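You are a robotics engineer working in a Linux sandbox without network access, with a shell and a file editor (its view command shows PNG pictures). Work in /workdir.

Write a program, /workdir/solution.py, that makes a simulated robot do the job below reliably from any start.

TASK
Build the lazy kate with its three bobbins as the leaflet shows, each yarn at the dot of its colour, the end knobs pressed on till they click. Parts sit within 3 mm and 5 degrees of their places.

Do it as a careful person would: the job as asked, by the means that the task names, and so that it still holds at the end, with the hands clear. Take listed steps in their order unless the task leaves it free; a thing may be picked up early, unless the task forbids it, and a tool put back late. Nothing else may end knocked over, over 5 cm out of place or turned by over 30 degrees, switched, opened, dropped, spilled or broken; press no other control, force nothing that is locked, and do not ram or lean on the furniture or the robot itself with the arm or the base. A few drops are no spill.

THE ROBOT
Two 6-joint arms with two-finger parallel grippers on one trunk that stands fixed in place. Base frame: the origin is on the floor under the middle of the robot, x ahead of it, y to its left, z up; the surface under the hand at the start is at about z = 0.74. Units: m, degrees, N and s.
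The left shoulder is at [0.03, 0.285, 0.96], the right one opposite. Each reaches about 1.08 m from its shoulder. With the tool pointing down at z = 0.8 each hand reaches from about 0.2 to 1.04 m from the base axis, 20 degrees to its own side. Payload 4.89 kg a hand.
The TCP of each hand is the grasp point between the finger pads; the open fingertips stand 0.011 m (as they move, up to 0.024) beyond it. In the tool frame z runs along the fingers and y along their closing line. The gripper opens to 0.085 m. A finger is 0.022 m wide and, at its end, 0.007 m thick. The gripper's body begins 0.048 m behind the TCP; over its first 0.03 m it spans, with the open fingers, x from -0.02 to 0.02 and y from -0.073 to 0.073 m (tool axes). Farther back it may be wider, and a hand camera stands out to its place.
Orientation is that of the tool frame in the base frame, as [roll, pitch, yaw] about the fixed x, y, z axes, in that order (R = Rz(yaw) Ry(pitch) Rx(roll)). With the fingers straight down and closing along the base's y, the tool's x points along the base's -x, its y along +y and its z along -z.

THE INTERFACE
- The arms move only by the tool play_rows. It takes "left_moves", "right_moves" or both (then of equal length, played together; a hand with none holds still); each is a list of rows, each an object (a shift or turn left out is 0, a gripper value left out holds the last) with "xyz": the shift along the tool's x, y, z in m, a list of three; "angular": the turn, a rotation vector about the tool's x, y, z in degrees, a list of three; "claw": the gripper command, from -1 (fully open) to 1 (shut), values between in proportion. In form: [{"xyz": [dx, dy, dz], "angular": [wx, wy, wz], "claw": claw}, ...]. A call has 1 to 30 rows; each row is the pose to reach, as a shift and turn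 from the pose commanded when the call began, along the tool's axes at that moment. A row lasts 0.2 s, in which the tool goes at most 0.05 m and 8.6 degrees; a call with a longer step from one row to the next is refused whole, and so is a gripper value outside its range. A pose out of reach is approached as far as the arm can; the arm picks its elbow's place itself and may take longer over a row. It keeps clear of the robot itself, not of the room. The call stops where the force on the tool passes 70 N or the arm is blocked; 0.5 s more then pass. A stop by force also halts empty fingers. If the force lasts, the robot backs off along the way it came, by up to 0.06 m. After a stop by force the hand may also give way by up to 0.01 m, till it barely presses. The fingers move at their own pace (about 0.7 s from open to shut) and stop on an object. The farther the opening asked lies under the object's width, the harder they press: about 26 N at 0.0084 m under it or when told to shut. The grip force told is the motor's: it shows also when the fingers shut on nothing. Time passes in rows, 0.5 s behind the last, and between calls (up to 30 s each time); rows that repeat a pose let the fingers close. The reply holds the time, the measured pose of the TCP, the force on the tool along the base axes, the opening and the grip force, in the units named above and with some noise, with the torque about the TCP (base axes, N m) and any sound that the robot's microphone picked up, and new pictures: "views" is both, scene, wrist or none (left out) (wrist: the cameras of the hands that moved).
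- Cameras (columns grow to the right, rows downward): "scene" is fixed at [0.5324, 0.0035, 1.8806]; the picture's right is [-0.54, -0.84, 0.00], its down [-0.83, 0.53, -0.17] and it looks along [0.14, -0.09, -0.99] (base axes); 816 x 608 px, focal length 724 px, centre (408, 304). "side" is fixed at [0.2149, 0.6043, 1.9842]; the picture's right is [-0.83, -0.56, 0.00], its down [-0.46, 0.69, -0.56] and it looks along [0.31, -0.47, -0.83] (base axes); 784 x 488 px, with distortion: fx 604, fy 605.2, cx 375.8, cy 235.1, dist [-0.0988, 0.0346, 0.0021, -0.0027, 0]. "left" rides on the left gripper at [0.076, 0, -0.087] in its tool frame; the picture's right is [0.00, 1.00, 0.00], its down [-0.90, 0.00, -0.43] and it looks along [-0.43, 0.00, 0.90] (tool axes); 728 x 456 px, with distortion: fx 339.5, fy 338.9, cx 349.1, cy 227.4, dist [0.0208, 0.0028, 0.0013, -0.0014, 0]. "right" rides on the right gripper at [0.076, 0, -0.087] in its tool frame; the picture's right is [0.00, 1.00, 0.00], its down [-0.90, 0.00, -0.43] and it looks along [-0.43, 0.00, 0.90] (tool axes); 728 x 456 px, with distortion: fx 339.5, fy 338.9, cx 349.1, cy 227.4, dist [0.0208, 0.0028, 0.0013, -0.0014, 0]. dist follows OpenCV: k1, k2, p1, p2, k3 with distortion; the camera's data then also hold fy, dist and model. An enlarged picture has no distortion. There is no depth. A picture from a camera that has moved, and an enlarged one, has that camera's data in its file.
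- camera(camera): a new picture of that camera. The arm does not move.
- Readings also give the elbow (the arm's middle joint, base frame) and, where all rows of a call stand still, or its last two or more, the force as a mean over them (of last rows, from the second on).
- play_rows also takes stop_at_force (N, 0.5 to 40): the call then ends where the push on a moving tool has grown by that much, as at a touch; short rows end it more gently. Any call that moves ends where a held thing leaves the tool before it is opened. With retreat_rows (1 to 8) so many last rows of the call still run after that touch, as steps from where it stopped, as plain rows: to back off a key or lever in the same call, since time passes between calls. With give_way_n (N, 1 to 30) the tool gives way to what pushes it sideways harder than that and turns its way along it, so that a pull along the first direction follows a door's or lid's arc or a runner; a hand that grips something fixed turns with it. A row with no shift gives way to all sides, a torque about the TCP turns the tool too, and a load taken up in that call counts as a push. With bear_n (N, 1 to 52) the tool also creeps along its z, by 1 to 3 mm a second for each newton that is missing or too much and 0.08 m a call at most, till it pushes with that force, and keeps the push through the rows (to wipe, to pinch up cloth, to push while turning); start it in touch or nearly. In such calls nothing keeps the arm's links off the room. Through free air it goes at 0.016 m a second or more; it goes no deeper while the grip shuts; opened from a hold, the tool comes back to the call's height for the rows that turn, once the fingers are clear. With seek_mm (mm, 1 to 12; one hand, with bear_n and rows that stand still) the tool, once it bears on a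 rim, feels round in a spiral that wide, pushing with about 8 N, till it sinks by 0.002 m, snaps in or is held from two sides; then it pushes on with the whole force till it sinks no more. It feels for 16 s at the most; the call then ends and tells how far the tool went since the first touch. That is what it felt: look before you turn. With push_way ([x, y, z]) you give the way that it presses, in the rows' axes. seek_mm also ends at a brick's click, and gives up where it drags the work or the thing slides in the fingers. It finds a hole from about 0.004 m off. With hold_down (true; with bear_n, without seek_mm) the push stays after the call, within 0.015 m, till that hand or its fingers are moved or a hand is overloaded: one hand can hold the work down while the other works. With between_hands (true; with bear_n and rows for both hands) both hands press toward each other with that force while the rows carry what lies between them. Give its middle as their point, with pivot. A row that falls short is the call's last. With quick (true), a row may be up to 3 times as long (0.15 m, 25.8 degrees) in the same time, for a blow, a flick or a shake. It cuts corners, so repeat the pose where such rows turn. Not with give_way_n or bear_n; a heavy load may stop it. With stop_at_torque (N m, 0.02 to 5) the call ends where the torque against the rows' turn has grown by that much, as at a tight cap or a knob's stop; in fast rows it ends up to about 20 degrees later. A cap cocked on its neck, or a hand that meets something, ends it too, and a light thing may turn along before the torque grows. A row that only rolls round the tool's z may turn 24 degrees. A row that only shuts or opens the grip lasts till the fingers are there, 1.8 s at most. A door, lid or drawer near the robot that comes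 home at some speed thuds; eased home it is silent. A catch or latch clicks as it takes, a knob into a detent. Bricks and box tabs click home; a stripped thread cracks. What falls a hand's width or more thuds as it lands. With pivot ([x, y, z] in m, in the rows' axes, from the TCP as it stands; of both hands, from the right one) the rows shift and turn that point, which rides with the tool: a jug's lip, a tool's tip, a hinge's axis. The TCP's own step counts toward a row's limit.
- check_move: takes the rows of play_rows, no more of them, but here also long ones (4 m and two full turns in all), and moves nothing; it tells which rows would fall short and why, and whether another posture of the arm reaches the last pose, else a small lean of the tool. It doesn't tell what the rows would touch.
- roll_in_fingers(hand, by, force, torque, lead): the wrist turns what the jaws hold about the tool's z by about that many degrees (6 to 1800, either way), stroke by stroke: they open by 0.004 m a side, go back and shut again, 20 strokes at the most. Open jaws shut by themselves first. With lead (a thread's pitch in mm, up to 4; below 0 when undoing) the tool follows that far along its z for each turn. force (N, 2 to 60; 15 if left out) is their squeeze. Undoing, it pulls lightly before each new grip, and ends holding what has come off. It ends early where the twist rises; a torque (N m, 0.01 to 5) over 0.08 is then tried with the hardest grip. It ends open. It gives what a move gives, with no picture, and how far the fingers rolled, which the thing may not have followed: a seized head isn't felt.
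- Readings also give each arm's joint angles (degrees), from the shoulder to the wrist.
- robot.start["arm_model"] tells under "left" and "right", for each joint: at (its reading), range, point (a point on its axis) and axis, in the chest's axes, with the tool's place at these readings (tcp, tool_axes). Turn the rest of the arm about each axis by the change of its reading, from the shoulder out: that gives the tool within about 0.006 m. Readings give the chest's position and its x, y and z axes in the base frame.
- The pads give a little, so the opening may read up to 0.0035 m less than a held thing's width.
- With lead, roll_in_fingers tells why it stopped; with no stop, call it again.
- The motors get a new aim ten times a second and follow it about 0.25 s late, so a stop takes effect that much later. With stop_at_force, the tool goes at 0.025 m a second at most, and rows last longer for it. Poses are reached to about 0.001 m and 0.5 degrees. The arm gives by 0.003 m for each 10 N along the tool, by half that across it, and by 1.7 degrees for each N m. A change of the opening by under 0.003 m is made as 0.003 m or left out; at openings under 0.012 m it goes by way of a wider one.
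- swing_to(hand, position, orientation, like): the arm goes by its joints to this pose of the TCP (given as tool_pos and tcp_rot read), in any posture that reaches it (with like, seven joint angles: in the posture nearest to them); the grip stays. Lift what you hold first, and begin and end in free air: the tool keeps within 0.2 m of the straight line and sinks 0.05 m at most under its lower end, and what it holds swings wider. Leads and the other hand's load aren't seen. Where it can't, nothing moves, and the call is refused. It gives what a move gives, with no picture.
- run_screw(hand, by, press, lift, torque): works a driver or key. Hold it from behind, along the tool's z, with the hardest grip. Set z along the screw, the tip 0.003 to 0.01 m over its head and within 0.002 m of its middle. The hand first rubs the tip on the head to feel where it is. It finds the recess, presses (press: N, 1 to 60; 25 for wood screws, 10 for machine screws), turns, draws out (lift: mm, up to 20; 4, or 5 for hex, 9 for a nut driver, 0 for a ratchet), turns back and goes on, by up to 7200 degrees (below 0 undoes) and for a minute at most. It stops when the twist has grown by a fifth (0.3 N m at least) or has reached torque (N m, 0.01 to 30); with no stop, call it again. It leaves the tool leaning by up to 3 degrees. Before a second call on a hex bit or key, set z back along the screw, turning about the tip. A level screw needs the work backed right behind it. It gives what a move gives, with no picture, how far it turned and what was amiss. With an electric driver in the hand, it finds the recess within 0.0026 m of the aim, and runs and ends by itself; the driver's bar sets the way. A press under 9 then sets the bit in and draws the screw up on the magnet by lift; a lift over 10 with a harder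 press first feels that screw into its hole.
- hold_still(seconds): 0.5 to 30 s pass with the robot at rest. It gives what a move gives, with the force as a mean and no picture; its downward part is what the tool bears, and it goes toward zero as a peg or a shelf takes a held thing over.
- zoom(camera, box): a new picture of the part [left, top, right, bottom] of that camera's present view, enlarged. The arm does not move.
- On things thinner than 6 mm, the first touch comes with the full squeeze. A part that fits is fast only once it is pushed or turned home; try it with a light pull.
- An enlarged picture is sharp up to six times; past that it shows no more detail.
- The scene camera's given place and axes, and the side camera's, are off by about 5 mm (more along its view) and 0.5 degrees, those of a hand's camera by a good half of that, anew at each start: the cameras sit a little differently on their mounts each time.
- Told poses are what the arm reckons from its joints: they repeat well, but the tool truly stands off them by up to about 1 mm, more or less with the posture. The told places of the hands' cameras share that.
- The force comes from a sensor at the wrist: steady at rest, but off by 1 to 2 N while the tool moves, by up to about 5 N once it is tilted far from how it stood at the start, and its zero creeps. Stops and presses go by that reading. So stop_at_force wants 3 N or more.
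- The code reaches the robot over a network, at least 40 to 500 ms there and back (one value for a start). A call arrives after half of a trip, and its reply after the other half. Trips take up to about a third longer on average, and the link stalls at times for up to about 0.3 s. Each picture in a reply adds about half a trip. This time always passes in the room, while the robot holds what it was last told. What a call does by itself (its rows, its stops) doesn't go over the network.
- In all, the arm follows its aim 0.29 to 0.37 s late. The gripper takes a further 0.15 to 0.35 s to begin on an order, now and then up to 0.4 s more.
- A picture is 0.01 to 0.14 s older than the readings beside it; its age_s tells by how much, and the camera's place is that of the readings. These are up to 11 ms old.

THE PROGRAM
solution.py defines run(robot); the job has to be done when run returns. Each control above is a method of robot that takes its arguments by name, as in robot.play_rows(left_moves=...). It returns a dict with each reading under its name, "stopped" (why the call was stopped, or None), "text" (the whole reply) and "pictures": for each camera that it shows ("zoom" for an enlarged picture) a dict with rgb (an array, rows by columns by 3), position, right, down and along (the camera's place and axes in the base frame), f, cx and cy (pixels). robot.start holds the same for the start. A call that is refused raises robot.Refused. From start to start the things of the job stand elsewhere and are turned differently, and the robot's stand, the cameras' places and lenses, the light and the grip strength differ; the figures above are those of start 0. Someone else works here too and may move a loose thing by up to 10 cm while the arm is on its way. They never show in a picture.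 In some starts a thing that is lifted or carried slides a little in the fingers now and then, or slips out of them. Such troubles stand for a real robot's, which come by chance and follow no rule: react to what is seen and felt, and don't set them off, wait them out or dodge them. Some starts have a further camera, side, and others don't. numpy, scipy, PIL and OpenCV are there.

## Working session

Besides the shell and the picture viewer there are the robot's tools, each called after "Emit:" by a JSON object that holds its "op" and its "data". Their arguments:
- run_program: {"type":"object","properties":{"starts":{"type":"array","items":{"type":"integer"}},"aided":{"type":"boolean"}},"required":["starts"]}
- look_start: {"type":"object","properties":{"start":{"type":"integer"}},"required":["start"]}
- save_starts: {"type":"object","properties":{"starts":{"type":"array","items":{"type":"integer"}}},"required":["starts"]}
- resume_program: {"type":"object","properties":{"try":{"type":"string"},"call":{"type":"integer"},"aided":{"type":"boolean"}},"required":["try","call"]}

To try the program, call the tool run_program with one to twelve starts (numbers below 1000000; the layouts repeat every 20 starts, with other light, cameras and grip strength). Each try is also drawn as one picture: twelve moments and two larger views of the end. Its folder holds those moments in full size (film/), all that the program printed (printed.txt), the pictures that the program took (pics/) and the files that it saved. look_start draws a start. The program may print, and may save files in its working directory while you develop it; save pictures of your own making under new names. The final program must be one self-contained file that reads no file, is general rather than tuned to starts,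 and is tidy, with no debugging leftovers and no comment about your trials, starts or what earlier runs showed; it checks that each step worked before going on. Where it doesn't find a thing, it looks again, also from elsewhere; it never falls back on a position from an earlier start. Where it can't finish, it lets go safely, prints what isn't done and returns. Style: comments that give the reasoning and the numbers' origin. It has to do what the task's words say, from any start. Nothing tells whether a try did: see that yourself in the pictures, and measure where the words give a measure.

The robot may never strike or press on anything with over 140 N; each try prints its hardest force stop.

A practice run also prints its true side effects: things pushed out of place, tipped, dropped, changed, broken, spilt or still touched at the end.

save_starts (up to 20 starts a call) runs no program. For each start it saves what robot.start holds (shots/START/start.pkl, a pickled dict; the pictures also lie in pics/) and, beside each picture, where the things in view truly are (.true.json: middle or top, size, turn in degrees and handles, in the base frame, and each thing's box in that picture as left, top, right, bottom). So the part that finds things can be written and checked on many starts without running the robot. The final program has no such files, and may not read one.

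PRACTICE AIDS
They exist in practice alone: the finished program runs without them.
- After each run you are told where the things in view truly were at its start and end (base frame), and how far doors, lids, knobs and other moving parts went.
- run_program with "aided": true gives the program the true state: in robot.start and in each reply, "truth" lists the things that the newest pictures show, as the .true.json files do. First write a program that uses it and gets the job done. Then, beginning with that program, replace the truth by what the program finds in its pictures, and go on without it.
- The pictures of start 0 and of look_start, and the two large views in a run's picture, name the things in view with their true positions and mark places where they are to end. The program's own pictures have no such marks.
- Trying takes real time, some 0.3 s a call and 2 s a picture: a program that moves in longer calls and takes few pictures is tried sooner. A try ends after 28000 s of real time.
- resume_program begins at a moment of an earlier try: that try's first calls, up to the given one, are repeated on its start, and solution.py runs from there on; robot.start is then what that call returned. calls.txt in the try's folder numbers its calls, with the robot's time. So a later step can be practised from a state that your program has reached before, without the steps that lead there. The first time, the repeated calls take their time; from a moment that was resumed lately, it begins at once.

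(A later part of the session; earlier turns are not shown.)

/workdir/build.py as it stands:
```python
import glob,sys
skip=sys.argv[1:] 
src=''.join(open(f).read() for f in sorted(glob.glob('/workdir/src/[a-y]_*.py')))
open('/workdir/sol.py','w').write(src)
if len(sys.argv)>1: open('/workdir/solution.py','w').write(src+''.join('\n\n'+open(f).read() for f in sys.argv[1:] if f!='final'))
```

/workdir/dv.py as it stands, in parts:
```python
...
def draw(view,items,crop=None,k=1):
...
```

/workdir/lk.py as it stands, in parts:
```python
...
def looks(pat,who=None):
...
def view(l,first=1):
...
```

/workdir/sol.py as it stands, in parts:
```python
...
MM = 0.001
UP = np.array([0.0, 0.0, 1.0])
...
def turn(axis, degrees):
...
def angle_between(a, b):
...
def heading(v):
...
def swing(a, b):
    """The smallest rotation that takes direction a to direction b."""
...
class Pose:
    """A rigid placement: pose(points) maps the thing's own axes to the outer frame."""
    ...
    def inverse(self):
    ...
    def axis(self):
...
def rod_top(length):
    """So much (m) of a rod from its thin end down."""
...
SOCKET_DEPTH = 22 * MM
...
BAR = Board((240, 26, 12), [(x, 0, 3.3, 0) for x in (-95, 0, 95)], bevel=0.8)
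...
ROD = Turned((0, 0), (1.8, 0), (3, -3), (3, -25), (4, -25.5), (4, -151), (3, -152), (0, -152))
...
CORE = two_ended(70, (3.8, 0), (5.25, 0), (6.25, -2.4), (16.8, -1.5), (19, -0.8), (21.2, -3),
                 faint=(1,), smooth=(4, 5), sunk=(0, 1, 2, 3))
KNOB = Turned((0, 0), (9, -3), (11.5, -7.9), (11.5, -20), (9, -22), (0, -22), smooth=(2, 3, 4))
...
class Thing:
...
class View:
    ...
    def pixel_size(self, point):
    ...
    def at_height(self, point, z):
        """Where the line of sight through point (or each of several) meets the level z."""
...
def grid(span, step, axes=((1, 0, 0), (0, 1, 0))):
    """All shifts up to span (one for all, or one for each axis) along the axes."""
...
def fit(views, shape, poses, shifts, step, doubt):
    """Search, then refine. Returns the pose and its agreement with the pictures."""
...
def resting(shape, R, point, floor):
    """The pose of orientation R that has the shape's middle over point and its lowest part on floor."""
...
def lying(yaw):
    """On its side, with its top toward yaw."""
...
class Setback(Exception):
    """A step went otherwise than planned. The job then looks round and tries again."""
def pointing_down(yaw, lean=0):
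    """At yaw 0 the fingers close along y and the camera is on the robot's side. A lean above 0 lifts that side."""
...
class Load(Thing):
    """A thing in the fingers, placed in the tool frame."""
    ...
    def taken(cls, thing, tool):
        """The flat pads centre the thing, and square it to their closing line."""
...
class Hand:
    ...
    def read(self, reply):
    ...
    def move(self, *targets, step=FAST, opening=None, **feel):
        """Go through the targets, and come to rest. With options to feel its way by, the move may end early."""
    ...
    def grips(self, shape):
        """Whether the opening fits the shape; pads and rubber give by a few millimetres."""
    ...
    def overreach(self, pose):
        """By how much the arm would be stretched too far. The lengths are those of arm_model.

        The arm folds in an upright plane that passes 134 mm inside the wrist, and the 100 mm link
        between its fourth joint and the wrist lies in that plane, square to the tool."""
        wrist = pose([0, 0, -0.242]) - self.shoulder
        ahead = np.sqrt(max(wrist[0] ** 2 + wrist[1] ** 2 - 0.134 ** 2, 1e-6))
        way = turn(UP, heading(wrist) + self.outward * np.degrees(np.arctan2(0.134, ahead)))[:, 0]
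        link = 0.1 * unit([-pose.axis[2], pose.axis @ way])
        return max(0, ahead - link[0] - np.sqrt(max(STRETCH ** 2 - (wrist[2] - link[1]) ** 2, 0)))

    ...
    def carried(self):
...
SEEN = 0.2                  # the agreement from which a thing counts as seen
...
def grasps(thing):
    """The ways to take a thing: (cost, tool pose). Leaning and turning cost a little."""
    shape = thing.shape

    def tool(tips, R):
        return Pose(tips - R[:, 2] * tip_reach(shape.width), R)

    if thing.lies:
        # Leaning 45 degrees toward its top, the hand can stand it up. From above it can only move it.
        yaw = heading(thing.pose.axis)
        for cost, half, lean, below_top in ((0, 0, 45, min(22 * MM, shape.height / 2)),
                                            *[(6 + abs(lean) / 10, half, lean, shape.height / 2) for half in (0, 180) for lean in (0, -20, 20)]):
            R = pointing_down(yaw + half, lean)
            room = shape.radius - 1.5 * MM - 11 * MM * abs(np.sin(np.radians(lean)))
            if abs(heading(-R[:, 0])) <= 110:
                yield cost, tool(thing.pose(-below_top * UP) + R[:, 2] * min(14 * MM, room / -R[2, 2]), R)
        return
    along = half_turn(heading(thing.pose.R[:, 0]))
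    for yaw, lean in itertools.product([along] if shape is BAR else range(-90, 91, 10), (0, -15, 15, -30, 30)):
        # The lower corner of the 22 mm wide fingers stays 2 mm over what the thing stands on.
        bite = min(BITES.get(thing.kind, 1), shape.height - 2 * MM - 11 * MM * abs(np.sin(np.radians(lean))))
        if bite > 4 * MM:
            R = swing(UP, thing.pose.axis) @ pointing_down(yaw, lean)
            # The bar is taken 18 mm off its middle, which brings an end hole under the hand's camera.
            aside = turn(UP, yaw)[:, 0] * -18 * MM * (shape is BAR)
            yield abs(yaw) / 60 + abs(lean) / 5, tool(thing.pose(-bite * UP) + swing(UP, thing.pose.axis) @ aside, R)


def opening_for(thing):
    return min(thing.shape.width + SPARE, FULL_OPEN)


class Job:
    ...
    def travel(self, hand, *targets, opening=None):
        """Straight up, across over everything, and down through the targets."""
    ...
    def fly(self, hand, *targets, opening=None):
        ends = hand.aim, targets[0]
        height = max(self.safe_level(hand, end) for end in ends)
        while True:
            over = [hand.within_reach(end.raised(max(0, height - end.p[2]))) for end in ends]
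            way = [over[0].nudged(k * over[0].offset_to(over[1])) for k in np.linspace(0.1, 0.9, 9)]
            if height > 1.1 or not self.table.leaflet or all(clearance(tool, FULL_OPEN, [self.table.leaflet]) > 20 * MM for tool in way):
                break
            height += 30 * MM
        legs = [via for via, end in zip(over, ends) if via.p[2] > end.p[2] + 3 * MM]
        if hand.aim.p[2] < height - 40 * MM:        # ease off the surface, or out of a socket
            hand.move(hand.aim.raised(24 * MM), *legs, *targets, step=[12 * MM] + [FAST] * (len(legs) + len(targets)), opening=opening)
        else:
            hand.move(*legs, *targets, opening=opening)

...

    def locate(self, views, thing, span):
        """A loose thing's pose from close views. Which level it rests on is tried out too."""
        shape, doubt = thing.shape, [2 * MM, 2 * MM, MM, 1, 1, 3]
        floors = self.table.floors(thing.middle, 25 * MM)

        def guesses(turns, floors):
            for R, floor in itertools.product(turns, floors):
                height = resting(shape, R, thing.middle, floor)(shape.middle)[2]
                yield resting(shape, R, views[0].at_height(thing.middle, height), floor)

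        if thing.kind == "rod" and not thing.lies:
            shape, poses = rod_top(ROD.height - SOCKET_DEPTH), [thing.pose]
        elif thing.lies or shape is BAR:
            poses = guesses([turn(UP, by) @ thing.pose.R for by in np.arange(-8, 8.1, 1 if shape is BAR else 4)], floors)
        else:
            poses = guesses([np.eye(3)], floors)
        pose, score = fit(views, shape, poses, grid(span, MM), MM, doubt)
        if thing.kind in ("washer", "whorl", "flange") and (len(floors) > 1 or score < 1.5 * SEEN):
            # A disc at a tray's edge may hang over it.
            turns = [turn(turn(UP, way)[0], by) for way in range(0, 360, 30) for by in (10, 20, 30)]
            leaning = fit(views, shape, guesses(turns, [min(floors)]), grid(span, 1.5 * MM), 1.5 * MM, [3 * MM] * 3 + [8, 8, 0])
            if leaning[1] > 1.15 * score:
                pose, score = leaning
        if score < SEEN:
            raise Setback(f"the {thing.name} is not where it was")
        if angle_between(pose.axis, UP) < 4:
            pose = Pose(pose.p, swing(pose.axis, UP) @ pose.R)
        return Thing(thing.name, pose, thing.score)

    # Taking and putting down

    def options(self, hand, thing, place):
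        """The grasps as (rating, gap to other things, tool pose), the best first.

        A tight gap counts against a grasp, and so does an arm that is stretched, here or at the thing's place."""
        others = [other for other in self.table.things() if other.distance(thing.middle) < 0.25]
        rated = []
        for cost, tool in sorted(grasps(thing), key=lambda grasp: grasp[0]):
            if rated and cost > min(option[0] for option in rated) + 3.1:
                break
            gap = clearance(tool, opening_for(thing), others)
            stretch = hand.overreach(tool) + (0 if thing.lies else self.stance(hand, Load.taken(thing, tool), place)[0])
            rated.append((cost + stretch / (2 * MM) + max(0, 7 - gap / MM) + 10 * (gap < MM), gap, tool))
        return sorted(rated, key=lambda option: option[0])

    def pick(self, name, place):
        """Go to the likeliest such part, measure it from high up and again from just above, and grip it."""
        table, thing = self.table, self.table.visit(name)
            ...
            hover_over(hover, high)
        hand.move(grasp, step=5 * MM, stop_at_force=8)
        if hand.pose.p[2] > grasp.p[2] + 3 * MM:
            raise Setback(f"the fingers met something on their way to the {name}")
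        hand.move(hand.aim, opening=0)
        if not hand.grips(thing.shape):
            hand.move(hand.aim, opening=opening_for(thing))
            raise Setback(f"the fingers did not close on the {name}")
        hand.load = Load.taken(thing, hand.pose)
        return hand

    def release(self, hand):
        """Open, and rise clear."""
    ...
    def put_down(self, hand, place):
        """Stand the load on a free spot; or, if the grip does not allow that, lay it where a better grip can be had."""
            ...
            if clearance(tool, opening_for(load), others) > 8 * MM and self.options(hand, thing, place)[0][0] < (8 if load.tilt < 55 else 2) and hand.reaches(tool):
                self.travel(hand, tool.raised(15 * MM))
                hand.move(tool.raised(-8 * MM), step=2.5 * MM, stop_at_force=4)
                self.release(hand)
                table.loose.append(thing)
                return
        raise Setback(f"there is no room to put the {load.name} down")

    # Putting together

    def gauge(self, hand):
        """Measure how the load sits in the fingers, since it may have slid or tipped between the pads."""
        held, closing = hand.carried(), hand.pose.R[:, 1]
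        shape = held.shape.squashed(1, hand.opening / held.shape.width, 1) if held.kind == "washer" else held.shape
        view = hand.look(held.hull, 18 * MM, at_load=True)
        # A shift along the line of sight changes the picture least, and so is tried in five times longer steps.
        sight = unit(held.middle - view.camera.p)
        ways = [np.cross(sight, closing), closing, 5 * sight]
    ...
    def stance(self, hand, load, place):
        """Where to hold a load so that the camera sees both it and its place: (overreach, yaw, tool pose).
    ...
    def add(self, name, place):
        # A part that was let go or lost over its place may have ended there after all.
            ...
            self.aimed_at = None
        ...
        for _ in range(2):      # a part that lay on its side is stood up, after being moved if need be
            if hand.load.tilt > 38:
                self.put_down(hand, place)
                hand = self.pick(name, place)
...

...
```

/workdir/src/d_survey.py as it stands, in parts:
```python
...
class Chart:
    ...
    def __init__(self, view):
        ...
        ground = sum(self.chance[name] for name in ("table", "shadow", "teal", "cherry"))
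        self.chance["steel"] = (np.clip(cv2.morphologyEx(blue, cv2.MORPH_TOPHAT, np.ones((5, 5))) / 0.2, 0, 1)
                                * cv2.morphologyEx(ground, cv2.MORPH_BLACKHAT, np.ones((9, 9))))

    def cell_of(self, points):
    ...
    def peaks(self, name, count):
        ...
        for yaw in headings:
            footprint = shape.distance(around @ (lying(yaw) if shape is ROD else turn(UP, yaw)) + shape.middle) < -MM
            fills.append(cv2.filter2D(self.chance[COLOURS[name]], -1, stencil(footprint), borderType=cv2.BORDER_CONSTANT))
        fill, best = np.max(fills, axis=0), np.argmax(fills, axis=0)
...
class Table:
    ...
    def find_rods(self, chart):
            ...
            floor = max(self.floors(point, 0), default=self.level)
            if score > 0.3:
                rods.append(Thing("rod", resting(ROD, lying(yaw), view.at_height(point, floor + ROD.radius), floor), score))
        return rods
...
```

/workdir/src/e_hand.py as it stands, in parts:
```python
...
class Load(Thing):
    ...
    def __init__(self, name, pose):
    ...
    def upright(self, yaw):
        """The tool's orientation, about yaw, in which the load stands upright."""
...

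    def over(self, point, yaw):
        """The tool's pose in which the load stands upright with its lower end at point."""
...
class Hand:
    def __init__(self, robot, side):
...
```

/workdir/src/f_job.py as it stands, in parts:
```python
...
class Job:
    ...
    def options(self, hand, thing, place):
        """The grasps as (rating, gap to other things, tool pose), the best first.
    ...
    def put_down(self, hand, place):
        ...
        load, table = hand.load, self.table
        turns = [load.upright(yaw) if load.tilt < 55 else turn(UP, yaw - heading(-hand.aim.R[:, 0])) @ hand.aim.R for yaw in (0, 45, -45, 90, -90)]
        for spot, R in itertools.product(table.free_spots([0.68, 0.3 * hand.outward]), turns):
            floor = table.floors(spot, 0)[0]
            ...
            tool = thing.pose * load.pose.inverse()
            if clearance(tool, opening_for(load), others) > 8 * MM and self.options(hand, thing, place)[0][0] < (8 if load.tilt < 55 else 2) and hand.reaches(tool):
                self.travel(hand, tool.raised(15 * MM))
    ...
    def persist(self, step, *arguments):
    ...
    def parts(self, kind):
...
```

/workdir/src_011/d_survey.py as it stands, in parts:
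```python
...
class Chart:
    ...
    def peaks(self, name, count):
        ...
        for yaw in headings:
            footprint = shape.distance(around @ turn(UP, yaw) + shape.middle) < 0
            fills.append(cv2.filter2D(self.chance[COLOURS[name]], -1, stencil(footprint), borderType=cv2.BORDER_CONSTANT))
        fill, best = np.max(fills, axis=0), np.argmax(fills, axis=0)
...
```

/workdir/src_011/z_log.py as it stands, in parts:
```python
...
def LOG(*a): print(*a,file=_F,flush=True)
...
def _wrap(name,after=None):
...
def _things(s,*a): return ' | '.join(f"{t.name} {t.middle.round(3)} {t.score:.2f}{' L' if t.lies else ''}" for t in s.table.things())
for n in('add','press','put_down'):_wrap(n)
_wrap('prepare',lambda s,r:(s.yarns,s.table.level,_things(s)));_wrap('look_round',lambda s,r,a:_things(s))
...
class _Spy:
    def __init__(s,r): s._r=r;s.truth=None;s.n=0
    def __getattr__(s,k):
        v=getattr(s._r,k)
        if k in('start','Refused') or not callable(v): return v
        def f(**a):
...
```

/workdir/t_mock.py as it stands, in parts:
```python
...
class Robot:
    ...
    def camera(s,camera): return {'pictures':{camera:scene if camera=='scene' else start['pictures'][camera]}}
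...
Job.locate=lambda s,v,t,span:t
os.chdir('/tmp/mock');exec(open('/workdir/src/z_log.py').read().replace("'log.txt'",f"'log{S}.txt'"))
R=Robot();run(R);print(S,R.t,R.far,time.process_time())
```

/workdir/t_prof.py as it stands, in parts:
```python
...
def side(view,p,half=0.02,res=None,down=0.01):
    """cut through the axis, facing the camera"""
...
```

```bash
cd /workdir && python - <<'E'
p='src/d_survey.py';s=open(p).read()
s=s.replace("+ shape.middle) < -MM\n","+ shape.middle) < 0\n")
s=s.replace('''        self.chance["steel"] = (np.clip(cv2.morphologyEx(blue, cv2.MORPH_TOPHAT, np.ones((5, 5))) / 0.2, 0, 1)
                                * cv2.morphologyEx(ground, cv2.MORPH_BLACKHAT, np.ones((9, 9))))
''','''        bright = cv2.morphologyEx(blue, cv2.MORPH_TOPHAT, np.ones((5, 5))) / 0.2
        gap = cv2.morphologyEx(ground, cv2.MORPH_BLACKHAT, np.ones((9, 9)), borderValue=0)
        self.chance["steel"] = np.clip(bright, 0, 1) * np.clip(gap, 0, 1)
''')
s=s.replace("            if score > 0.3:\n","            if score > 0.25:\n")
open(p,'w').write(s)
E
python build.py; python t_lr.py | cut -c1-110
```

```text
[0.54, 0.46]013_start140/ 0.4s [([0.571, 0.197, 0.744], 0.54), ([0.604, 0.059, 0.744], 0.46)] sockets [0.07, 0
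[0.51, 0.34]013_start142/ 0.4s [([0.712, -0.024, 0.776], 0.51), ([0.652, 0.199, 0.772], 0.34)] sockets [-0.08,
[0.53, 0.16]013_start143/ 0.4s [([0.638, -0.044, 0.776], 0.53)] sockets [-0.0, 0.01, 0.01, 0.19, 0.49, 0.34]
[0.6]013_start145/ 0.4s [([0.787, 0.094, 0.744], 0.6)] sockets [0.04, 0.04, 0.03, 0.17, 0.17, 0.38]
[0.7, 0.38]013_start147/ 0.4s [([0.746, 0.026, 0.776], 0.7), ([0.566, 0.206, 0.772], 0.38)] sockets [0.04, 0.0
[0.79, 0.18]013_start150/ 0.4s [([0.721, 0.089, 0.776], 0.79)] sockets [0.22, 0.13, 0.1, 0.09, 0.24, 0.1]
[0.2, 0.15]010_start100/ 0.4s [] sockets [0.38, 0.35, 0.41, 0.01, -0.0, -0.01]
[]010_start101/ 0.4s [] sockets [0.08, 0.1, 0.05, 0.36, 0.42, 0.43]
[]010_start102/ 0.4s [] sockets [-0.02, -0.01, -0.01, 0.37, 0.36, 0.35]
[]010_start103/ 0.4s [] sockets [0.03, 0.06, 0.04, 0.37, 0.42, 0.4]
[]010_start104/ 0.4s [] sockets [-0.07, -0.05, -0.03, 0.31, 0.4, 0.36]
[]010_start105/ 0.4s [] sockets [-0.06, -0.04, -0.05, 0.37, 0.38, 0.38]
[0.25, 0.23]010_start106/ 0.4s [([0.755, 0.438, 0.772], 0.25)] sockets [0.24, 0.14, 0.1, 0.36, 0.34, 0.38]
[]010_start107/ 0.4s [] sockets [0.32, 0.27, 0.36, 0.04, 0.03, 0.0]
[]010_start108/ 0.4s [] sockets [0.02, 0.04, 0.06, 0.36, 0.4, 0.4]
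[]010_start109/ 0.4s [] sockets [-0.03, -0.02, 0.0, 0.37, 0.38, 0.36]
[]010_start110/ 0.4s [] sockets [-0.05, -0.04, -0.05, 0.4, 0.39, 0.37]
[0.17]010_start111/ 0.4s [] sockets [0.41, 0.39, 0.38, 0.15, 0.17, 0.16]
[]011_start112/ 0.4s [] sockets [0.39, 0.39, 0.34, 0.04, 0.03, 0.03]
[0.18]011_start113/ 0.4s [] sockets [0.03, 0.04, 0.05, 0.38, 0.4, 0.37]
[0.16]011_start114/ 0.4s [] sockets [0.4, 0.42, 0.39, 0.04, 0.08, 0.05]
[]011_start115/ 0.4s [] sockets [0.03, 0.03, 0.02, 0.37, 0.37, 0.35]
[]011_start116/ 0.5s [] sockets [0.35, 0.37, 0.37, -0.01, -0.02, -0.02]
[]011_start117/ 0.4s [] sockets [0.42, 0.39, 0.38, -0.0, 0.01, 0.0]
[0.28, 0.25]011_start118/ 0.4s [([0.435, 0.348, 0.744], 0.28)] sockets [0.41, 0.45, 0.44, -0.03, -0.04, -0.0]
[]011_start119/ 0.5s [] sockets [0.01, 0.04, 0.02, 0.37, 0.37, 0.33]
[]011_start120/ 0.4s [] sockets [0.34, 0.31, 0.35, -0.05, -0.07, -0.09]
[]011_start121/ 0.4s [] sockets [-0.03, -0.0, -0.03, 0.39, 0.4, 0.42]
[0.19]011_start126/ 0.4s [] sockets [0.22, 0.12, 0.09, 0.38, 0.4, 0.39]
[]011_start128/ 0.4s [] sockets [-0.1, -0.09, -0.09, 0.31, 0.3, 0.29]
```

```bash
cd /workdir && python - <<'E'
p='src/d_survey.py';s=open(p).read()
s=s.replace("            if score > 0.25:\n","            if score > 0.3:\n")
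open(p,'w').write(s)
p='src/f_job.py';s=open(p).read()
a=s.index("    def locate(self");b=s.index("    # Taking and putting down")
s=s[:a]+'''    def locate(self, views, thing, span):
        """A loose thing's pose from close views. Which level it rests on, and how, is tried out too."""
        shape, middle, spans, axes = thing.shape, thing.middle, span, np.eye(3)[:2]
        floors = self.table.floors(middle, (75 if shape is ROD else 25) * MM)

        def guesses(turns, floors):
            for R, floor in itertools.product(turns, floors):
                height = resting(shape, R, middle, floor)(shape.middle)[2]
                yield resting(shape, R, views[0].at_height(middle, height), floor)

        if shape is ROD and not thing.lies:
            shape, poses = rod_top(ROD.height - SOCKET_DEPTH), [thing.pose]
        elif shape is BAR:
            poses = guesses([turn(UP, by) @ thing.pose.R for by in range(-8, 9)], floors)
        elif thing.lies:
            yaw = heading(thing.pose.axis)
            turns = range(-4, 5) if shape is ROD else range(-8, 9, 4)
            poses = guesses([lying(yaw + by + half) for by in turns for half in (0, 180)[:1 + (shape is not CORE)]], floors)
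            if shape is ROD:        # a streak tells little of where it ends
                spans, axes = np.array([2, 0.7]) * span, turn(UP, yaw).T[:2]
        else:
            poses = guesses([np.eye(3)], floors)
        pose, score = fit(views, shape, poses, grid(spans, MM, axes), MM, [2 * MM, 2 * MM, MM, 1, 1, 3])

        # A disc or a lying rod may hang over a board's edge, and a knob may have fallen on its side.
        unusual = []
        if thing.kind in ("washer", "whorl", "flange") and (len(floors) > 1 or score < 1.5 * SEEN):
            unusual = guesses([turn(turn(UP, way)[0], by) for way in range(0, 360, 30) for by in (10, 20, 30)], [min(floors)])
        elif shape is ROD and len(floors) > 1:
            unusual = guesses([lying(heading(pose.axis) + by + half) @ turn([0, 1, 0], pitch) for by in range(-4, 5, 2)
                               for half in (0, 180) for pitch in (-21, -16, -11, 11, 16, 21)], [min(floors)])
        elif shape is KNOB and not thing.lies:
            unusual = guesses([lying(way) for way in range(0, 360, 15)], floors)
        if unusual:
            other = fit(views, shape, unusual, grid(spans, 1.5 * MM, axes), 1.5 * MM, [3 * MM] * 3 + [8] * 3)
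            pose, score = other if other[1] > 1.15 * score else (pose, score)
        if score < SEEN:
            raise Setback(f"the {thing.name} is not where it was")
        if angle_between(pose.axis, UP) < 4:
            pose = Pose(pose.p, swing(pose.axis, UP) @ pose.R)
        return Thing(thing.name, pose, thing.score)

'''+s[b:]
s=s.replace('''        # Leaning 45 degrees toward its top, the hand can stand it up. From above it can only move it.
        yaw = heading(thing.pose.axis)
        for cost, half, lean, below_top in ((0, 0, 45, min(22 * MM, shape.height / 2)),
                                            *[(6 + abs(lean) / 10, half, lean, shape.height / 2) for half in (0, 180) for lean in (0, -20, 20)]):
            R = pointing_down(yaw + half, lean)
''','''        # Leaning 45 degrees toward its top, the hand can stand it up. From above it can only move it.
        # A rod is too thin for leaning fingers.
        ways = [(0, 0, 45, min(22 * MM, shape.height / 2))]
        ways += [(6 + abs(lean) / 10, half, lean, shape.height / 2) for half in (0, 180) for lean in (0, -20, 20)]
        for cost, half, lean, below_top in ways:
            R = pointing_down(heading(thing.pose.axis) + half, lean)
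''')
s=s.replace("            if abs(heading(-R[:, 0])) <= 110:\n","            if abs(heading(-R[:, 0])) <= 110 and room > 0:\n")
s=s.replace('''def opening_for(thing):''','''def plain_grip(name):
    """How a standing part sits in the fingers when it is taken from straight above."""
    thing = Thing(name, Pose())
    return Load.taken(thing, min(grasps(thing), key=lambda grasp: grasp[0])[1])


def opening_for(thing):''')
s=s.replace('''            stretch = hand.overreach(tool) + (0 if thing.lies else self.stance(hand, Load.taken(thing, tool), place)[0])
''','''            stretch = hand.overreach(tool)
            if not thing.lies:
                stretch += self.stance(hand, Load.taken(thing, tool), place)[0]
            elif thing.shape is ROD:
                stretch += self.stance(self.other(hand), plain_grip("rod"), place)[0]
''')
s=s.replace('''        hand.load = Load.taken(thing, hand.pose)
        return hand
''','''        hand.load = Load.taken(thing, hand.pose)
        table.visited.pop()
        return hand
''')
s=s.replace('''    # Putting together
''','''    def hand_over(self, giver):
        """Pass a rod that is held crosswise to the other hand, which takes it by its top. Returns that hand.

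        The rod slants at 45 degrees in free air, so that each hand leans by only that much."""
        taker, grip = self.other(giver), plain_grip("rod")
        slant = turn([1, 0, 0], -45 * taker.outward)        # tips a rod's top toward the taker
        top = np.array([0.6, 0.05 * taker.outward, self.table.level + 0.36])
        taking = Pose(top, slant @ pointing_down(-90 * taker.outward) @ grip.pose.R) * grip.pose.inverse()
        R = min([slant.T @ pointing_down(yaw) for yaw in (-90, 90)], key=lambda R: angle_between(R @ giver.load.pose.axis, slant[:, 2]))
        R = swing(R @ giver.load.pose.axis, slant[:, 2]) @ R
        self.travel(giver, Pose(top - R @ giver.load.pose.p, R))
        self.fly(taker, taking * Pose([0, 0, -0.09]), opening=opening_for(grip))
        taker.move(taking * Pose([0, 0, -0.06]))
        taker.move(taking, step=5 * MM, stop_at_force=6)
        if not taker.reply["stopped"]:
            taker.move(taker.aim, opening=0)
        if not taker.grips(ROD):
            taker.move(taker.aim, taking * Pose([0, 0, -0.09]), opening=opening_for(grip))
            raise Setback("the other hand did not get hold of the rod")
        taker.load, giver.load = Load.taken(giver.carried(), taker.pose), None
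        giver.move(giver.aim, giver.aim * Pose([0, 0, -0.06]), step=15 * MM, opening=opening_for(grip))
        return taker

    # Putting together
''')
s=s.replace('''            if hand.load.tilt > 38:
                self.put_down(hand, place)''','''            if hand.load.tilt > 38 and name == "rod":
                hand = self.hand_over(hand)
            elif hand.load.tilt > 38:
                self.put_down(hand, place)''')
s=s.replace('''        legs = [via for via, end in zip(over, ends) if via.p[2] > end.p[2] + 3 * MM]
''','''        legs = [[via] * int(via.p[2] > end.p[2] + 3 * MM) for via, end in zip(over, ends)]
        yaws = [heading(-end.R[:, 0]) for end in ends]
        # The last joint cannot turn through the half turn, so a wide turn is led the other way round.
        halfway = [Pose(way[4].p, pointing_down(np.mean(yaws)))] * int(abs(yaws[1] - yaws[0]) > 150)
        legs = legs[0] + halfway + legs[1]
''')
open(p,'w').write(s)
p='src/e_hand.py';s=open(p).read()
s=s.replace("passes 134 mm inside the wrist","passes 134 mm outside the wrist")
open(p,'w').write(s)
E
python build.py; cat > t_a.py <<'E'
from lk import *
# knob locate on old looks: is an upright knob ever taken for lying?
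import sol
real=sol.fit;rec=[]
def f(*a):
    r=real(*a);rec.append(r[1]);return r
sol.fit=f
class R: pass
r=R();r.start=pickle.load(open('shots/0/start.pkl','rb'));j=Job(r)
for run in sorted(glob.glob('runs/011_start*')):
    txt=open(run+'/log.txt').read();out=[]
    L={l['n']:l for l in looks(run[5:],['pick'])}
    for m in re.finditer(r"== add \['knob'.*?look pick call (\d+)\n    fit locate \S+ \[([^]]*)\]",txt,re.S):
        l=L.get(int(m[1]))
        if not l: continue
        p=np.array(m[2].split(),float);j.table.level=p[2]-0.022;j.table.trays=[];j.table.base=None
        rec.clear();t=j.locate([view(l)],Thing('knob',Pose(p+[0.003,-0.002,0])),0.014);out.append((np.round(rec,2).tolist(),t.lies))
    print(run[-3:],out)
E
python t_a.py
```

```text
112 []
113 [([0.75, 0.49], False), ([0.76, 0.45], False), ([0.76, 0.48], False)]
114 [([0.74, 0.42], False), ([0.75, 0.46], False), ([0.75, 0.39], False)]
115 [([0.75, 0.35], False), ([0.75, 0.34], False), ([0.77, 0.49], False)]
116 [([0.73, 0.39], False), ([0.75, 0.41], False), ([0.75, 0.49], False)]
117 [([0.76, 0.51], False), ([0.75, 0.41], False), ([0.75, 0.5], False)]
118 [([0.75, 0.48], False), ([0.76, 0.51], False), ([0.76, 0.51], False)]
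119 [([0.76, 0.43], False), ([0.77, 0.44], False), ([0.77, 0.45], False)]
120 [([0.76, 0.52], False), ([0.74, 0.43], False), ([0.76, 0.44], False)]
121 [([0.73, 0.46], False), ([0.73, 0.41], False), ([0.75, 0.45], False)]
126 [([0.74, 0.38], False), ([0.75, 0.39], False), ([0.75, 0.4], False)]
128 [([0.77, 0.5], False), ([0.74, 0.43], False), ([0.77, 0.46], False)]
```

```bash
cd /workdir && python - <<'E'
p='src/f_job.py';s=open(p).read()
s=s.replace('''        turns = [load.upright(yaw) if load.tilt < 55 else turn(UP, yaw - heading(-hand.aim.R[:, 0])) @ hand.aim.R for yaw in (0, 45, -45, 90, -90)]
''','''        turns = [load.upright(yaw) if load.tilt < 55 else load.level(yaw) for yaw in (0, 45, -45, 90, -90)]
''')
s=s.replace("def hand_over(self, giver):","def hand_over(self, giver, place):").replace("self.hand_over(hand)","self.hand_over(hand, place)")
s=s.replace('''            raise Setback("the other hand did not get hold''','''            self.put_down(giver, place)
            raise Setback("the other hand did not get hold''')
s=s.replace("self.options(hand, thing, place)[0][0] < (8 if load.tilt < 55 else 2)","self.options(hand, thing, place)[0][0] < (2 if load.tilt > 55 and load.kind != \"rod\" else 8)")
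open(p,'w').write(s)
p='src/e_hand.py';s=open(p).read()
s=s.replace('''    def over(self, point, yaw):''','''    def level(self, yaw):
        """The tool's orientation, about yaw, in which the load lies level."""
        R = pointing_down(yaw)
        return swing(R @ self.pose.axis, R @ self.pose.axis * [1, 1, 0]) @ R

    def over(self, point, yaw):''')
open(p,'w').write(s)
p='src/z_log.py';s=open(p).read()
s=s.replace("for n in('add','press','put_down')","for n in('add','press','put_down','hand_over')")
s=s.replace("    def __init__(s,r): s._r=r;s.truth=None;s.n=0","""    def __init__(s,r):
        s._r=r;s.truth=None;s.n=0
        if 'left' not in r.start.get('pictures',{}) or 'right' not in r.start['pictures']:
            P={k:r.camera(camera=k)['pictures'][k] for k in('left','right')};s.start={**r.hold_still(seconds=0.5),'pictures':P}""")
s+='''
_burden=Hand.burden
def burden(h):
    r=_burden(h);LOG('    burden',r);return r
Hand.burden=burden
_wrap('locate',lambda s,r,*a:f'{r.name} {r.middle} axis {r.pose.axis.round(2)}')
'''
open(p,'w').write(s)
E
cat > x6.py <<'E'
def build(self):
    self.persist(self.prepare)
    for kind in ('rod','bar','knob'):
        for name,place in self.parts(kind):
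            self.persist(self.add,name,place)
    self.yarns=[]
Job.build=build
ATTEMPTS=6
E
python build.py src/z_log.py x6.py; for s in 140 142 143 145 147 150; do tail -1 runs/013_start$s/calls.txt; done
```

```text
120 215.8 s camera
120 183.3 s camera
127 230.3 s camera
127 200.3 s camera
120 220.3 s camera
127 198.9 s camera
```

Emit:
{"op": "resume_program", "data": {"try": "013_start143", "call": 127}}

```text
start 143: the program ran to its end; ended at 526 s after 157 calls; force stops 0; side effects: none; picture: runs/014_start143/film.png
truly, at the start (base frame, m): lazy kate base middle [0.645, 0.006, 0.756], turned -143.0 degrees; steel rod middle [0.563, 0.208, 0.822], turned -89.0 degrees; brake washer middle [0.577, 0.26, 0.772], turned -89.0 degrees; grooved whorl middle [0.577, -0.198, 0.759], turned -138.0 degrees; wound core middle [0.74, -0.302, 0.787], turned -147.0 degrees; bobbin flange middle [0.66, -0.228, 0.757], turned -90.0 degrees; steel rod middle [0.618, 0.209, 0.822], turned -89.0 degrees; brake washer middle [0.647, 0.261, 0.772], turned -89.0 degrees; grooved whorl middle [0.573, -0.315, 0.759], turned -90.0 degrees; wound core middle [0.842, -0.367, 0.775], turned 3.0 degrees; bobbin flange middle [0.66, -0.315, 0.757], turned -90.0 degrees; steel rod middle [0.673, 0.21, 0.822], turned -89.0 degrees; brake washer middle [0.717, 0.262, 0.772], turned -89.0 degrees; grooved whorl middle [0.551, -0.431, 0.759], turned -33.0 degrees; wound core middle [0.748, -0.198, 0.787], turned 52.0 degrees; bobbin flange middle [0.66, -0.402, 0.757], turned -90.0 degrees
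truly, at the end (base frame, m): lazy kate base middle [0.645, 0.006, 0.756], turned -143.0 degrees; steel rod middle [0.649, 0.001, 0.827], turned -87.0 degrees; brake washer middle [0.577, 0.26, 0.772], turned -89.0 degrees; grooved whorl middle [0.577, -0.198, 0.759], turned -138.0 degrees; wound core middle [0.74, -0.302, 0.787], turned -147.0 degrees; bobbin flange middle [0.66, -0.228, 0.757], turned -90.0 degrees; steel rod middle [0.725, 0.058, 0.827], turned -75.0 degrees; brake washer middle [0.647, 0.261, 0.772], turned -89.0 degrees; grooved whorl middle [0.573, -0.315, 0.759], turned -90.0 degrees; wound core middle [0.842, -0.367, 0.775], turned 3.0 degrees; bobbin flange middle [0.66, -0.315, 0.757], turned -90.0 degrees; steel rod middle [0.633, -0.044, 0.777], turned -8.0 degrees; brake washer middle [0.717, 0.262, 0.772], turned -89.0 degrees; grooved whorl middle [0.551, -0.431, 0.759], turned -33.0 degrees; wound core middle [0.748, -0.198, 0.787], turned 52.0 degrees; bobbin flange middle [0.66, -0.402, 0.757], turned -90.0 degrees
Setback: there is no room for the hand over the rod
Setback: the rod is not where it was
Setback: the rod is not where it was
Setback: the rod is not where it was
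Setback: the rod is not where it was
Setback: the rod is not where it was
Setback: the rod is not where it was
Giving up: 6 attempts failed
Not done: rod at the blue dot, washer at the red dot, washer at the yellow dot, washer at the blue dot, whorl at the red dot, whorl at the yellow dot, whorl at the blue dot, red core at the red dot, yellow core at the yellow dot, blue core at the blue dot, flange at the red dot, flange at the yellow dot, flange at the blue dot, bar at the yellow dot, knob at the red dot, knob at the yellow dot, knob at the blue dot, click at the red dot, click at the yellow dot, click at the blue dot
```

```bash
cd /workdir && grep -vE "^   [lr] " runs/014_start143/log.txt | cut -c1-230 | sed -n 14,200p | grep -vE "look_round|sight_base|look " | head -90
```

```text
    fit calibrate 0.65 [0.6459 0.0012 0.7722] d [-1.4  2.6 -0.8] lean [ 0.  -0.1] n1 0.0s
    fit calibrate 0.64 [ 0.6468 -0.0015  0.7725] d [-0.5 -0.1 -0.5] lean [-0.1 -0.1] n1 0.0s
    fit calibrate 0.68 [ 0.6495 -0.0017  0.7726] d [ 2.2 -0.3 -0.4] lean [ 0.  -0.2] n1 0.0s
    fit calibrate 0.60 [ 0.6463 -0.0014  0.7722] d [-0.9 -0.  -0.7] lean [-0.   0.1] n1 0.0s
    calibrate (array([2.5046, 2.7426, 1.0196]), array([ 0.2852, -0.1463,  0.1625]), array([0.6483, 0.0004, 0.7722]), -143.08514851423251)
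    fit prepare 0.65 [ 0.6519 -0.0017  0.769 ] d [ 3.6 -2.2 -3.2] lean [ 0. -0.] n1 0.0s
    prepare (['red', 'yellow', 'blue'], np.float64(0.7402297226725287), 'base [0.645 0.005 0.756] 1.00 | thick tray [0.637 0.284 0.754] 0.44 | thin tray [ 0.66  -0.316  0.746] 0.33 | washer [0.717 0.262 0.773] 0.56 | washer [0.647
== add ['rod', 0]
    options left yaw 81 lean 0 rating 6.0 gap 112.7
    options right yaw 81 lean 0 rating 6.0 gap 112.7
    options right yaw 81 lean 0 rating 6.0 gap 112.7
    fit locate 0.33 [0.6472 0.0297 0.7443] d [ 26.  149.2 -31.9] lean [ 8.7 56.6] n36 0.7s
    fit locate 0.33 [ 0.6241 -0.12    0.7434] d [  1.6  -6.9 -55.1] lean [ -8.6 -54.1] n60 0.6s
    locate rod [ 0.6356 -0.0454  0.7442] axis [0.15 0.99 0.  ]
    options right yaw 81 lean 0 rating 37.1 gap -14.1
!! pick there is no room for the hand over the rod
!! add there is no room for the hand over the rod
== add ['rod', 0]
    options left yaw -0 lean 0 rating 0.0 gap 34.0
    options right yaw -0 lean 0 rating 0.0 gap 34.0
    options left yaw -0 lean 0 rating 0.0 gap 34.0
    fit locate 0.52 [0.6174 0.2085 0.8982] d [-0.7  0.1 -0. ] lean [-0.3  0. ] n1 0.1s
    locate rod [0.6174 0.2085 0.8222] axis [-0.  0.  1.]
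    options left yaw -0 lean 0 rating 0.0 gap 33.4
    fit locate 0.41 [0.6175 0.2085 0.8979] d [ 0.1 -0.  -0.3] lean [0.2 0.1] n1 0.1s
    locate rod [0.6175 0.2085 0.8219] axis [0. 0. 1.]
    options left yaw -0 lean 0 rating 0.0 gap 33.4
    pick [  0.1  -0.  -27.9] [0.1 0. ]
    fit gauge_rod 0.54 [0.7244 0.0568 0.9787] d [-0.1 -0.8 -0.6] lean [-0.2 -0.1] n1 0.0s
    gauge_rod [  0.2  -0.8 -27.3]
    lower depth 21.8 of 38.0 off [-0.  -0.1]
    fit confirm 0.37 [0.7253 0.0574 0.9002] d [ 1.1  0.1 -3. ] lean [0.3 0. ] n1 0.0s
== add ['rod', 1]
    options left yaw -0 lean 0 rating 0.0 gap 72.1
    options right yaw -0 lean 0 rating 0.0 gap 72.1
    options left yaw -0 lean 0 rating 0.0 gap 72.1
    fit locate 0.50 [0.5567 0.208  0.898 ] d [-6.4  0.7 -0.3] lean [-1.8 -0.1] n1 0.0s
    locate rod [0.5567 0.208  0.822 ] axis [-0. -0.  1.]
    options left yaw -0 lean 0 rating 0.0 gap 76.5
    fit locate 0.48 [0.5566 0.208  0.8973] d [-0.1  0.  -0.7] lean [-2.1 -0.1] n1 0.1s
    locate rod [0.5566 0.208  0.8213] axis [0. 0. 1.]
    options left yaw -0 lean 0 rating 0.0 gap 76.1
    pick [  0.7  -0.  -27.9] [ 0.2 -0. ]
    fit gauge_rod 0.51 [ 0.6472 -0.0002  0.9788] d [-0.1 -0.5 -0.2] lean [-0.   0.1] n1 0.0s
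    gauge_rod [  0.8  -0.5 -27.7]
    lower depth 0.2 of 38.0 off [-0.2  0.2]
    fit gauge_rod 0.50 [0.6478 0.0003 0.9794] d [-0.1 -0.4  0.3] lean [0.  0.1] n1 0.0s
    gauge_rod [  1.2  -0.9 -28.3]
    lower depth -0.4 of 38.0 off [-0.2  0.3]
    fit gauge_rod 0.51 [0.6475 0.0007 0.9797] d [-0.1  0.1  0.1] lean [-0.2  0.2] n1 0.0s
    gauge_rod [  0.7  -0.8 -28. ]
    lower depth -0.2 of 38.0 off [-0.2 -0.1]
    fit gauge_rod 0.51 [0.6484 0.     0.979 ] d [-0.1  0.2  0.2] lean [ 0.3 -0.1] n1 0.0s
    gauge_rod [  0.5  -0.6 -27.9]
    lower depth 0.0 of 38.0 off [-0.2  0.4]
    fit gauge_rod 0.50 [ 0.6487 -0.0008  0.9784] d [-0.1 -0.1 -0.1] lean [ 0.1 -0.4] n1 0.0s
    gauge_rod [  0.6  -0.8 -27.8]
    lower depth 0.1 of 38.0 off [ 0.1 -0. ]
    fit gauge_rod 0.50 [ 0.6479 -0.0002  0.9793] d [-0.1 -0.   0.4] lean [0.1 0.1] n1 0.0s
    gauge_rod [  0.9  -0.8 -28.3]
    lower depth -0.6 of 38.0 off [1.1 0.3]
    fit gauge_rod 0.51 [0.6485 0.0013 0.9791] d [-0.1  0.  -0.3] lean [-0.1  0.2] n1 0.0s
    gauge_rod [  0.2  -0.8 -27.4]
    lower depth 22.2 of 38.0 off [-0.8  0.3]
    fit confirm 0.44 [0.6496 0.0001 0.9002] d [ 1.2 -0.2 -3. ] lean [0.1 0. ] n1 0.0s
== add ['rod', 2]
    options left yaw -0 lean 0 rating 0.0 gap 75.4
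    options right yaw -0 lean 0 rating 0.0 gap 75.4
    options left yaw -0 lean 0 rating 0.0 gap 75.4
    fit locate 0.04 [0.6582 0.2096 0.8982] d [-14.8   0.1  -0.1] lean [0.1 0.1] n1 0.0s
!! locate the rod is not where it was
!! pick the rod is not where it was
!! add the rod is not where it was
== add ['rod', 2]
    options left yaw -0 lean 0 rating 0.0 gap 34.0
    options right yaw -0 lean 0 rating 0.0 gap 34.0
    options left yaw -0 lean 0 rating 0.0 gap 34.0
    fit locate 0.15 [0.6271 0.2098 0.8982] d [9.  1.4 0. ] lean [-0.1  0. ] n1 0.0s
!! locate the rod is not where it was
!! pick the rod is not where it was
!! add the rod is not where it was
== add ['rod', 2]
    options left yaw -0 lean 0 rating 0.0 gap 34.0
    options right yaw -0 lean 0 rating 0.0 gap 34.0
    options left yaw -0 lean 0 rating 0.0 gap 34.0
    fit locate 0.16 [0.572  0.2087 0.8982] d [ 9.   1.3 -0.1] lean [0.1 0.2] n1 0.0s
!! locate the rod is not where it was
!! pick the rod is not where it was
!! add the rod is not where it was
== add ['rod', 2]
```

```bash
cd /workdir && cat > t_a.py <<'E'
from lk import *
l=next(looks('014_start143',['pick']));v=view(l)
P=resting(ROD,lying(heading([0.15,0.99])),[0.633,-0.044],0.772)
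cv2.imwrite('v/a.png',np.hstack([cv2.resize(v.rgb[...,::-1],None,fx=1.3,fy=1.3),draw(v,[(ROD,P)],k=1.3)]))
print(v.pixel_size(P.p),l['file'])
E
python t_a.py
```

```text
0.0004753036771785435 /workdir/runs/014_start143/pics/189_zoom.png[ WARN:0@0.360] global loadsave.cpp:1063 imwrite_ Unsupported depth image for selected encoder is fallbacked to CV_8U.
```

View /workdir/v/a.png

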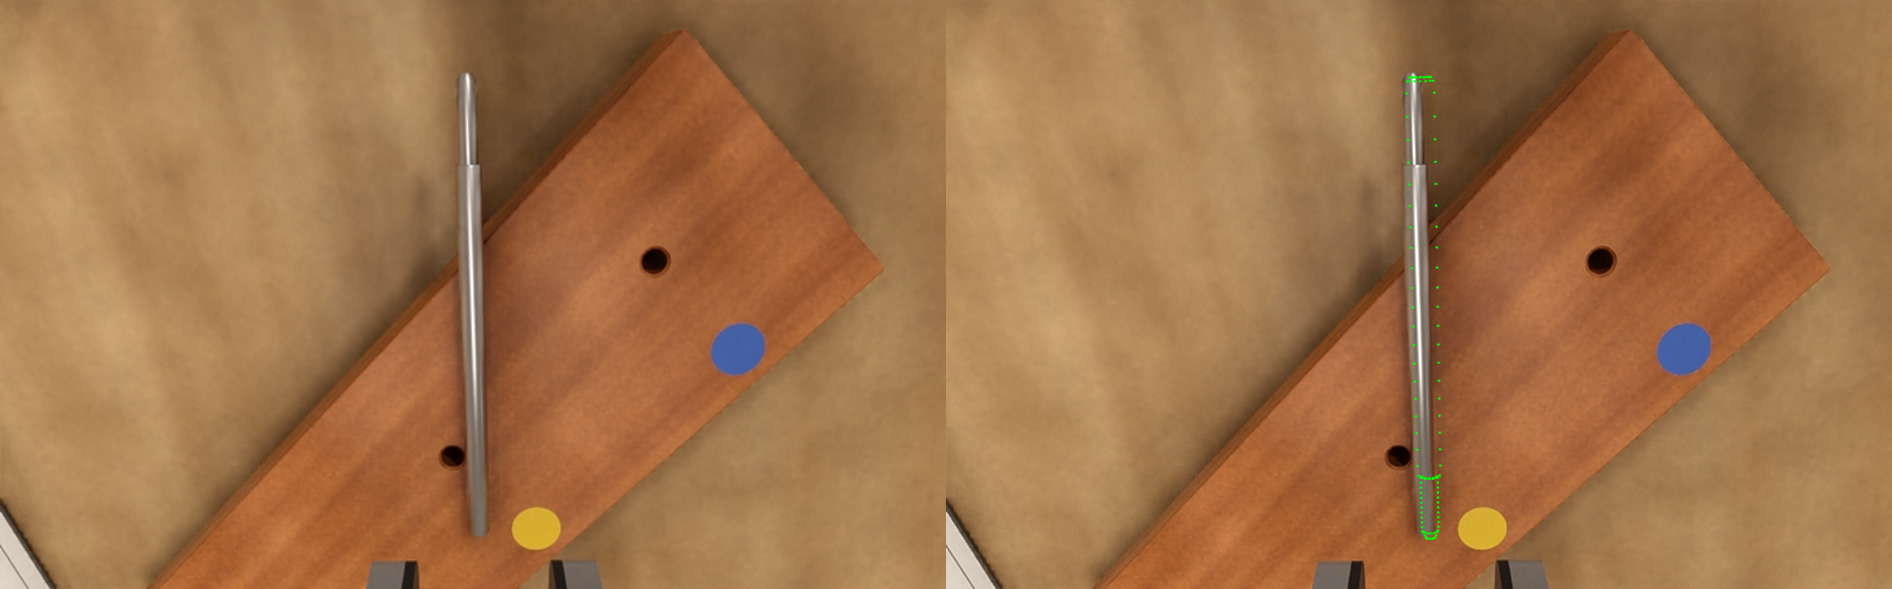

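```bash
cd /workdir && ls && wc -l src/*.py
```

```text
build.py
dv.py
lib0.py
lk.py
mont.py
pics
runs
shots
sol.py
sol_011.py
solution.py
src
src_010
src_011
start0
t_a.py
t_cal.py
t_col.py
t_conv.py
t_core.py
t_dim.py
t_g.py
t_geo.py
t_held.py
t_knob.py
t_lr.py
t_mock.py
t_prof.py
t_rod.py
t_rod2.py
t_rod3.py
t_sock.py
t_sq.py
t_sur.py
v
x1.py
x2.py
x3.py
x4.py
x5.py
x6.py
   78 src/a_head.py
  161 src/b_shapes.py
  178 src/c_view.py
  271 src/d_survey.py
  208 src/e_hand.py
  612 src/f_job.py
   73 src/z_log.py
 1581 total
```

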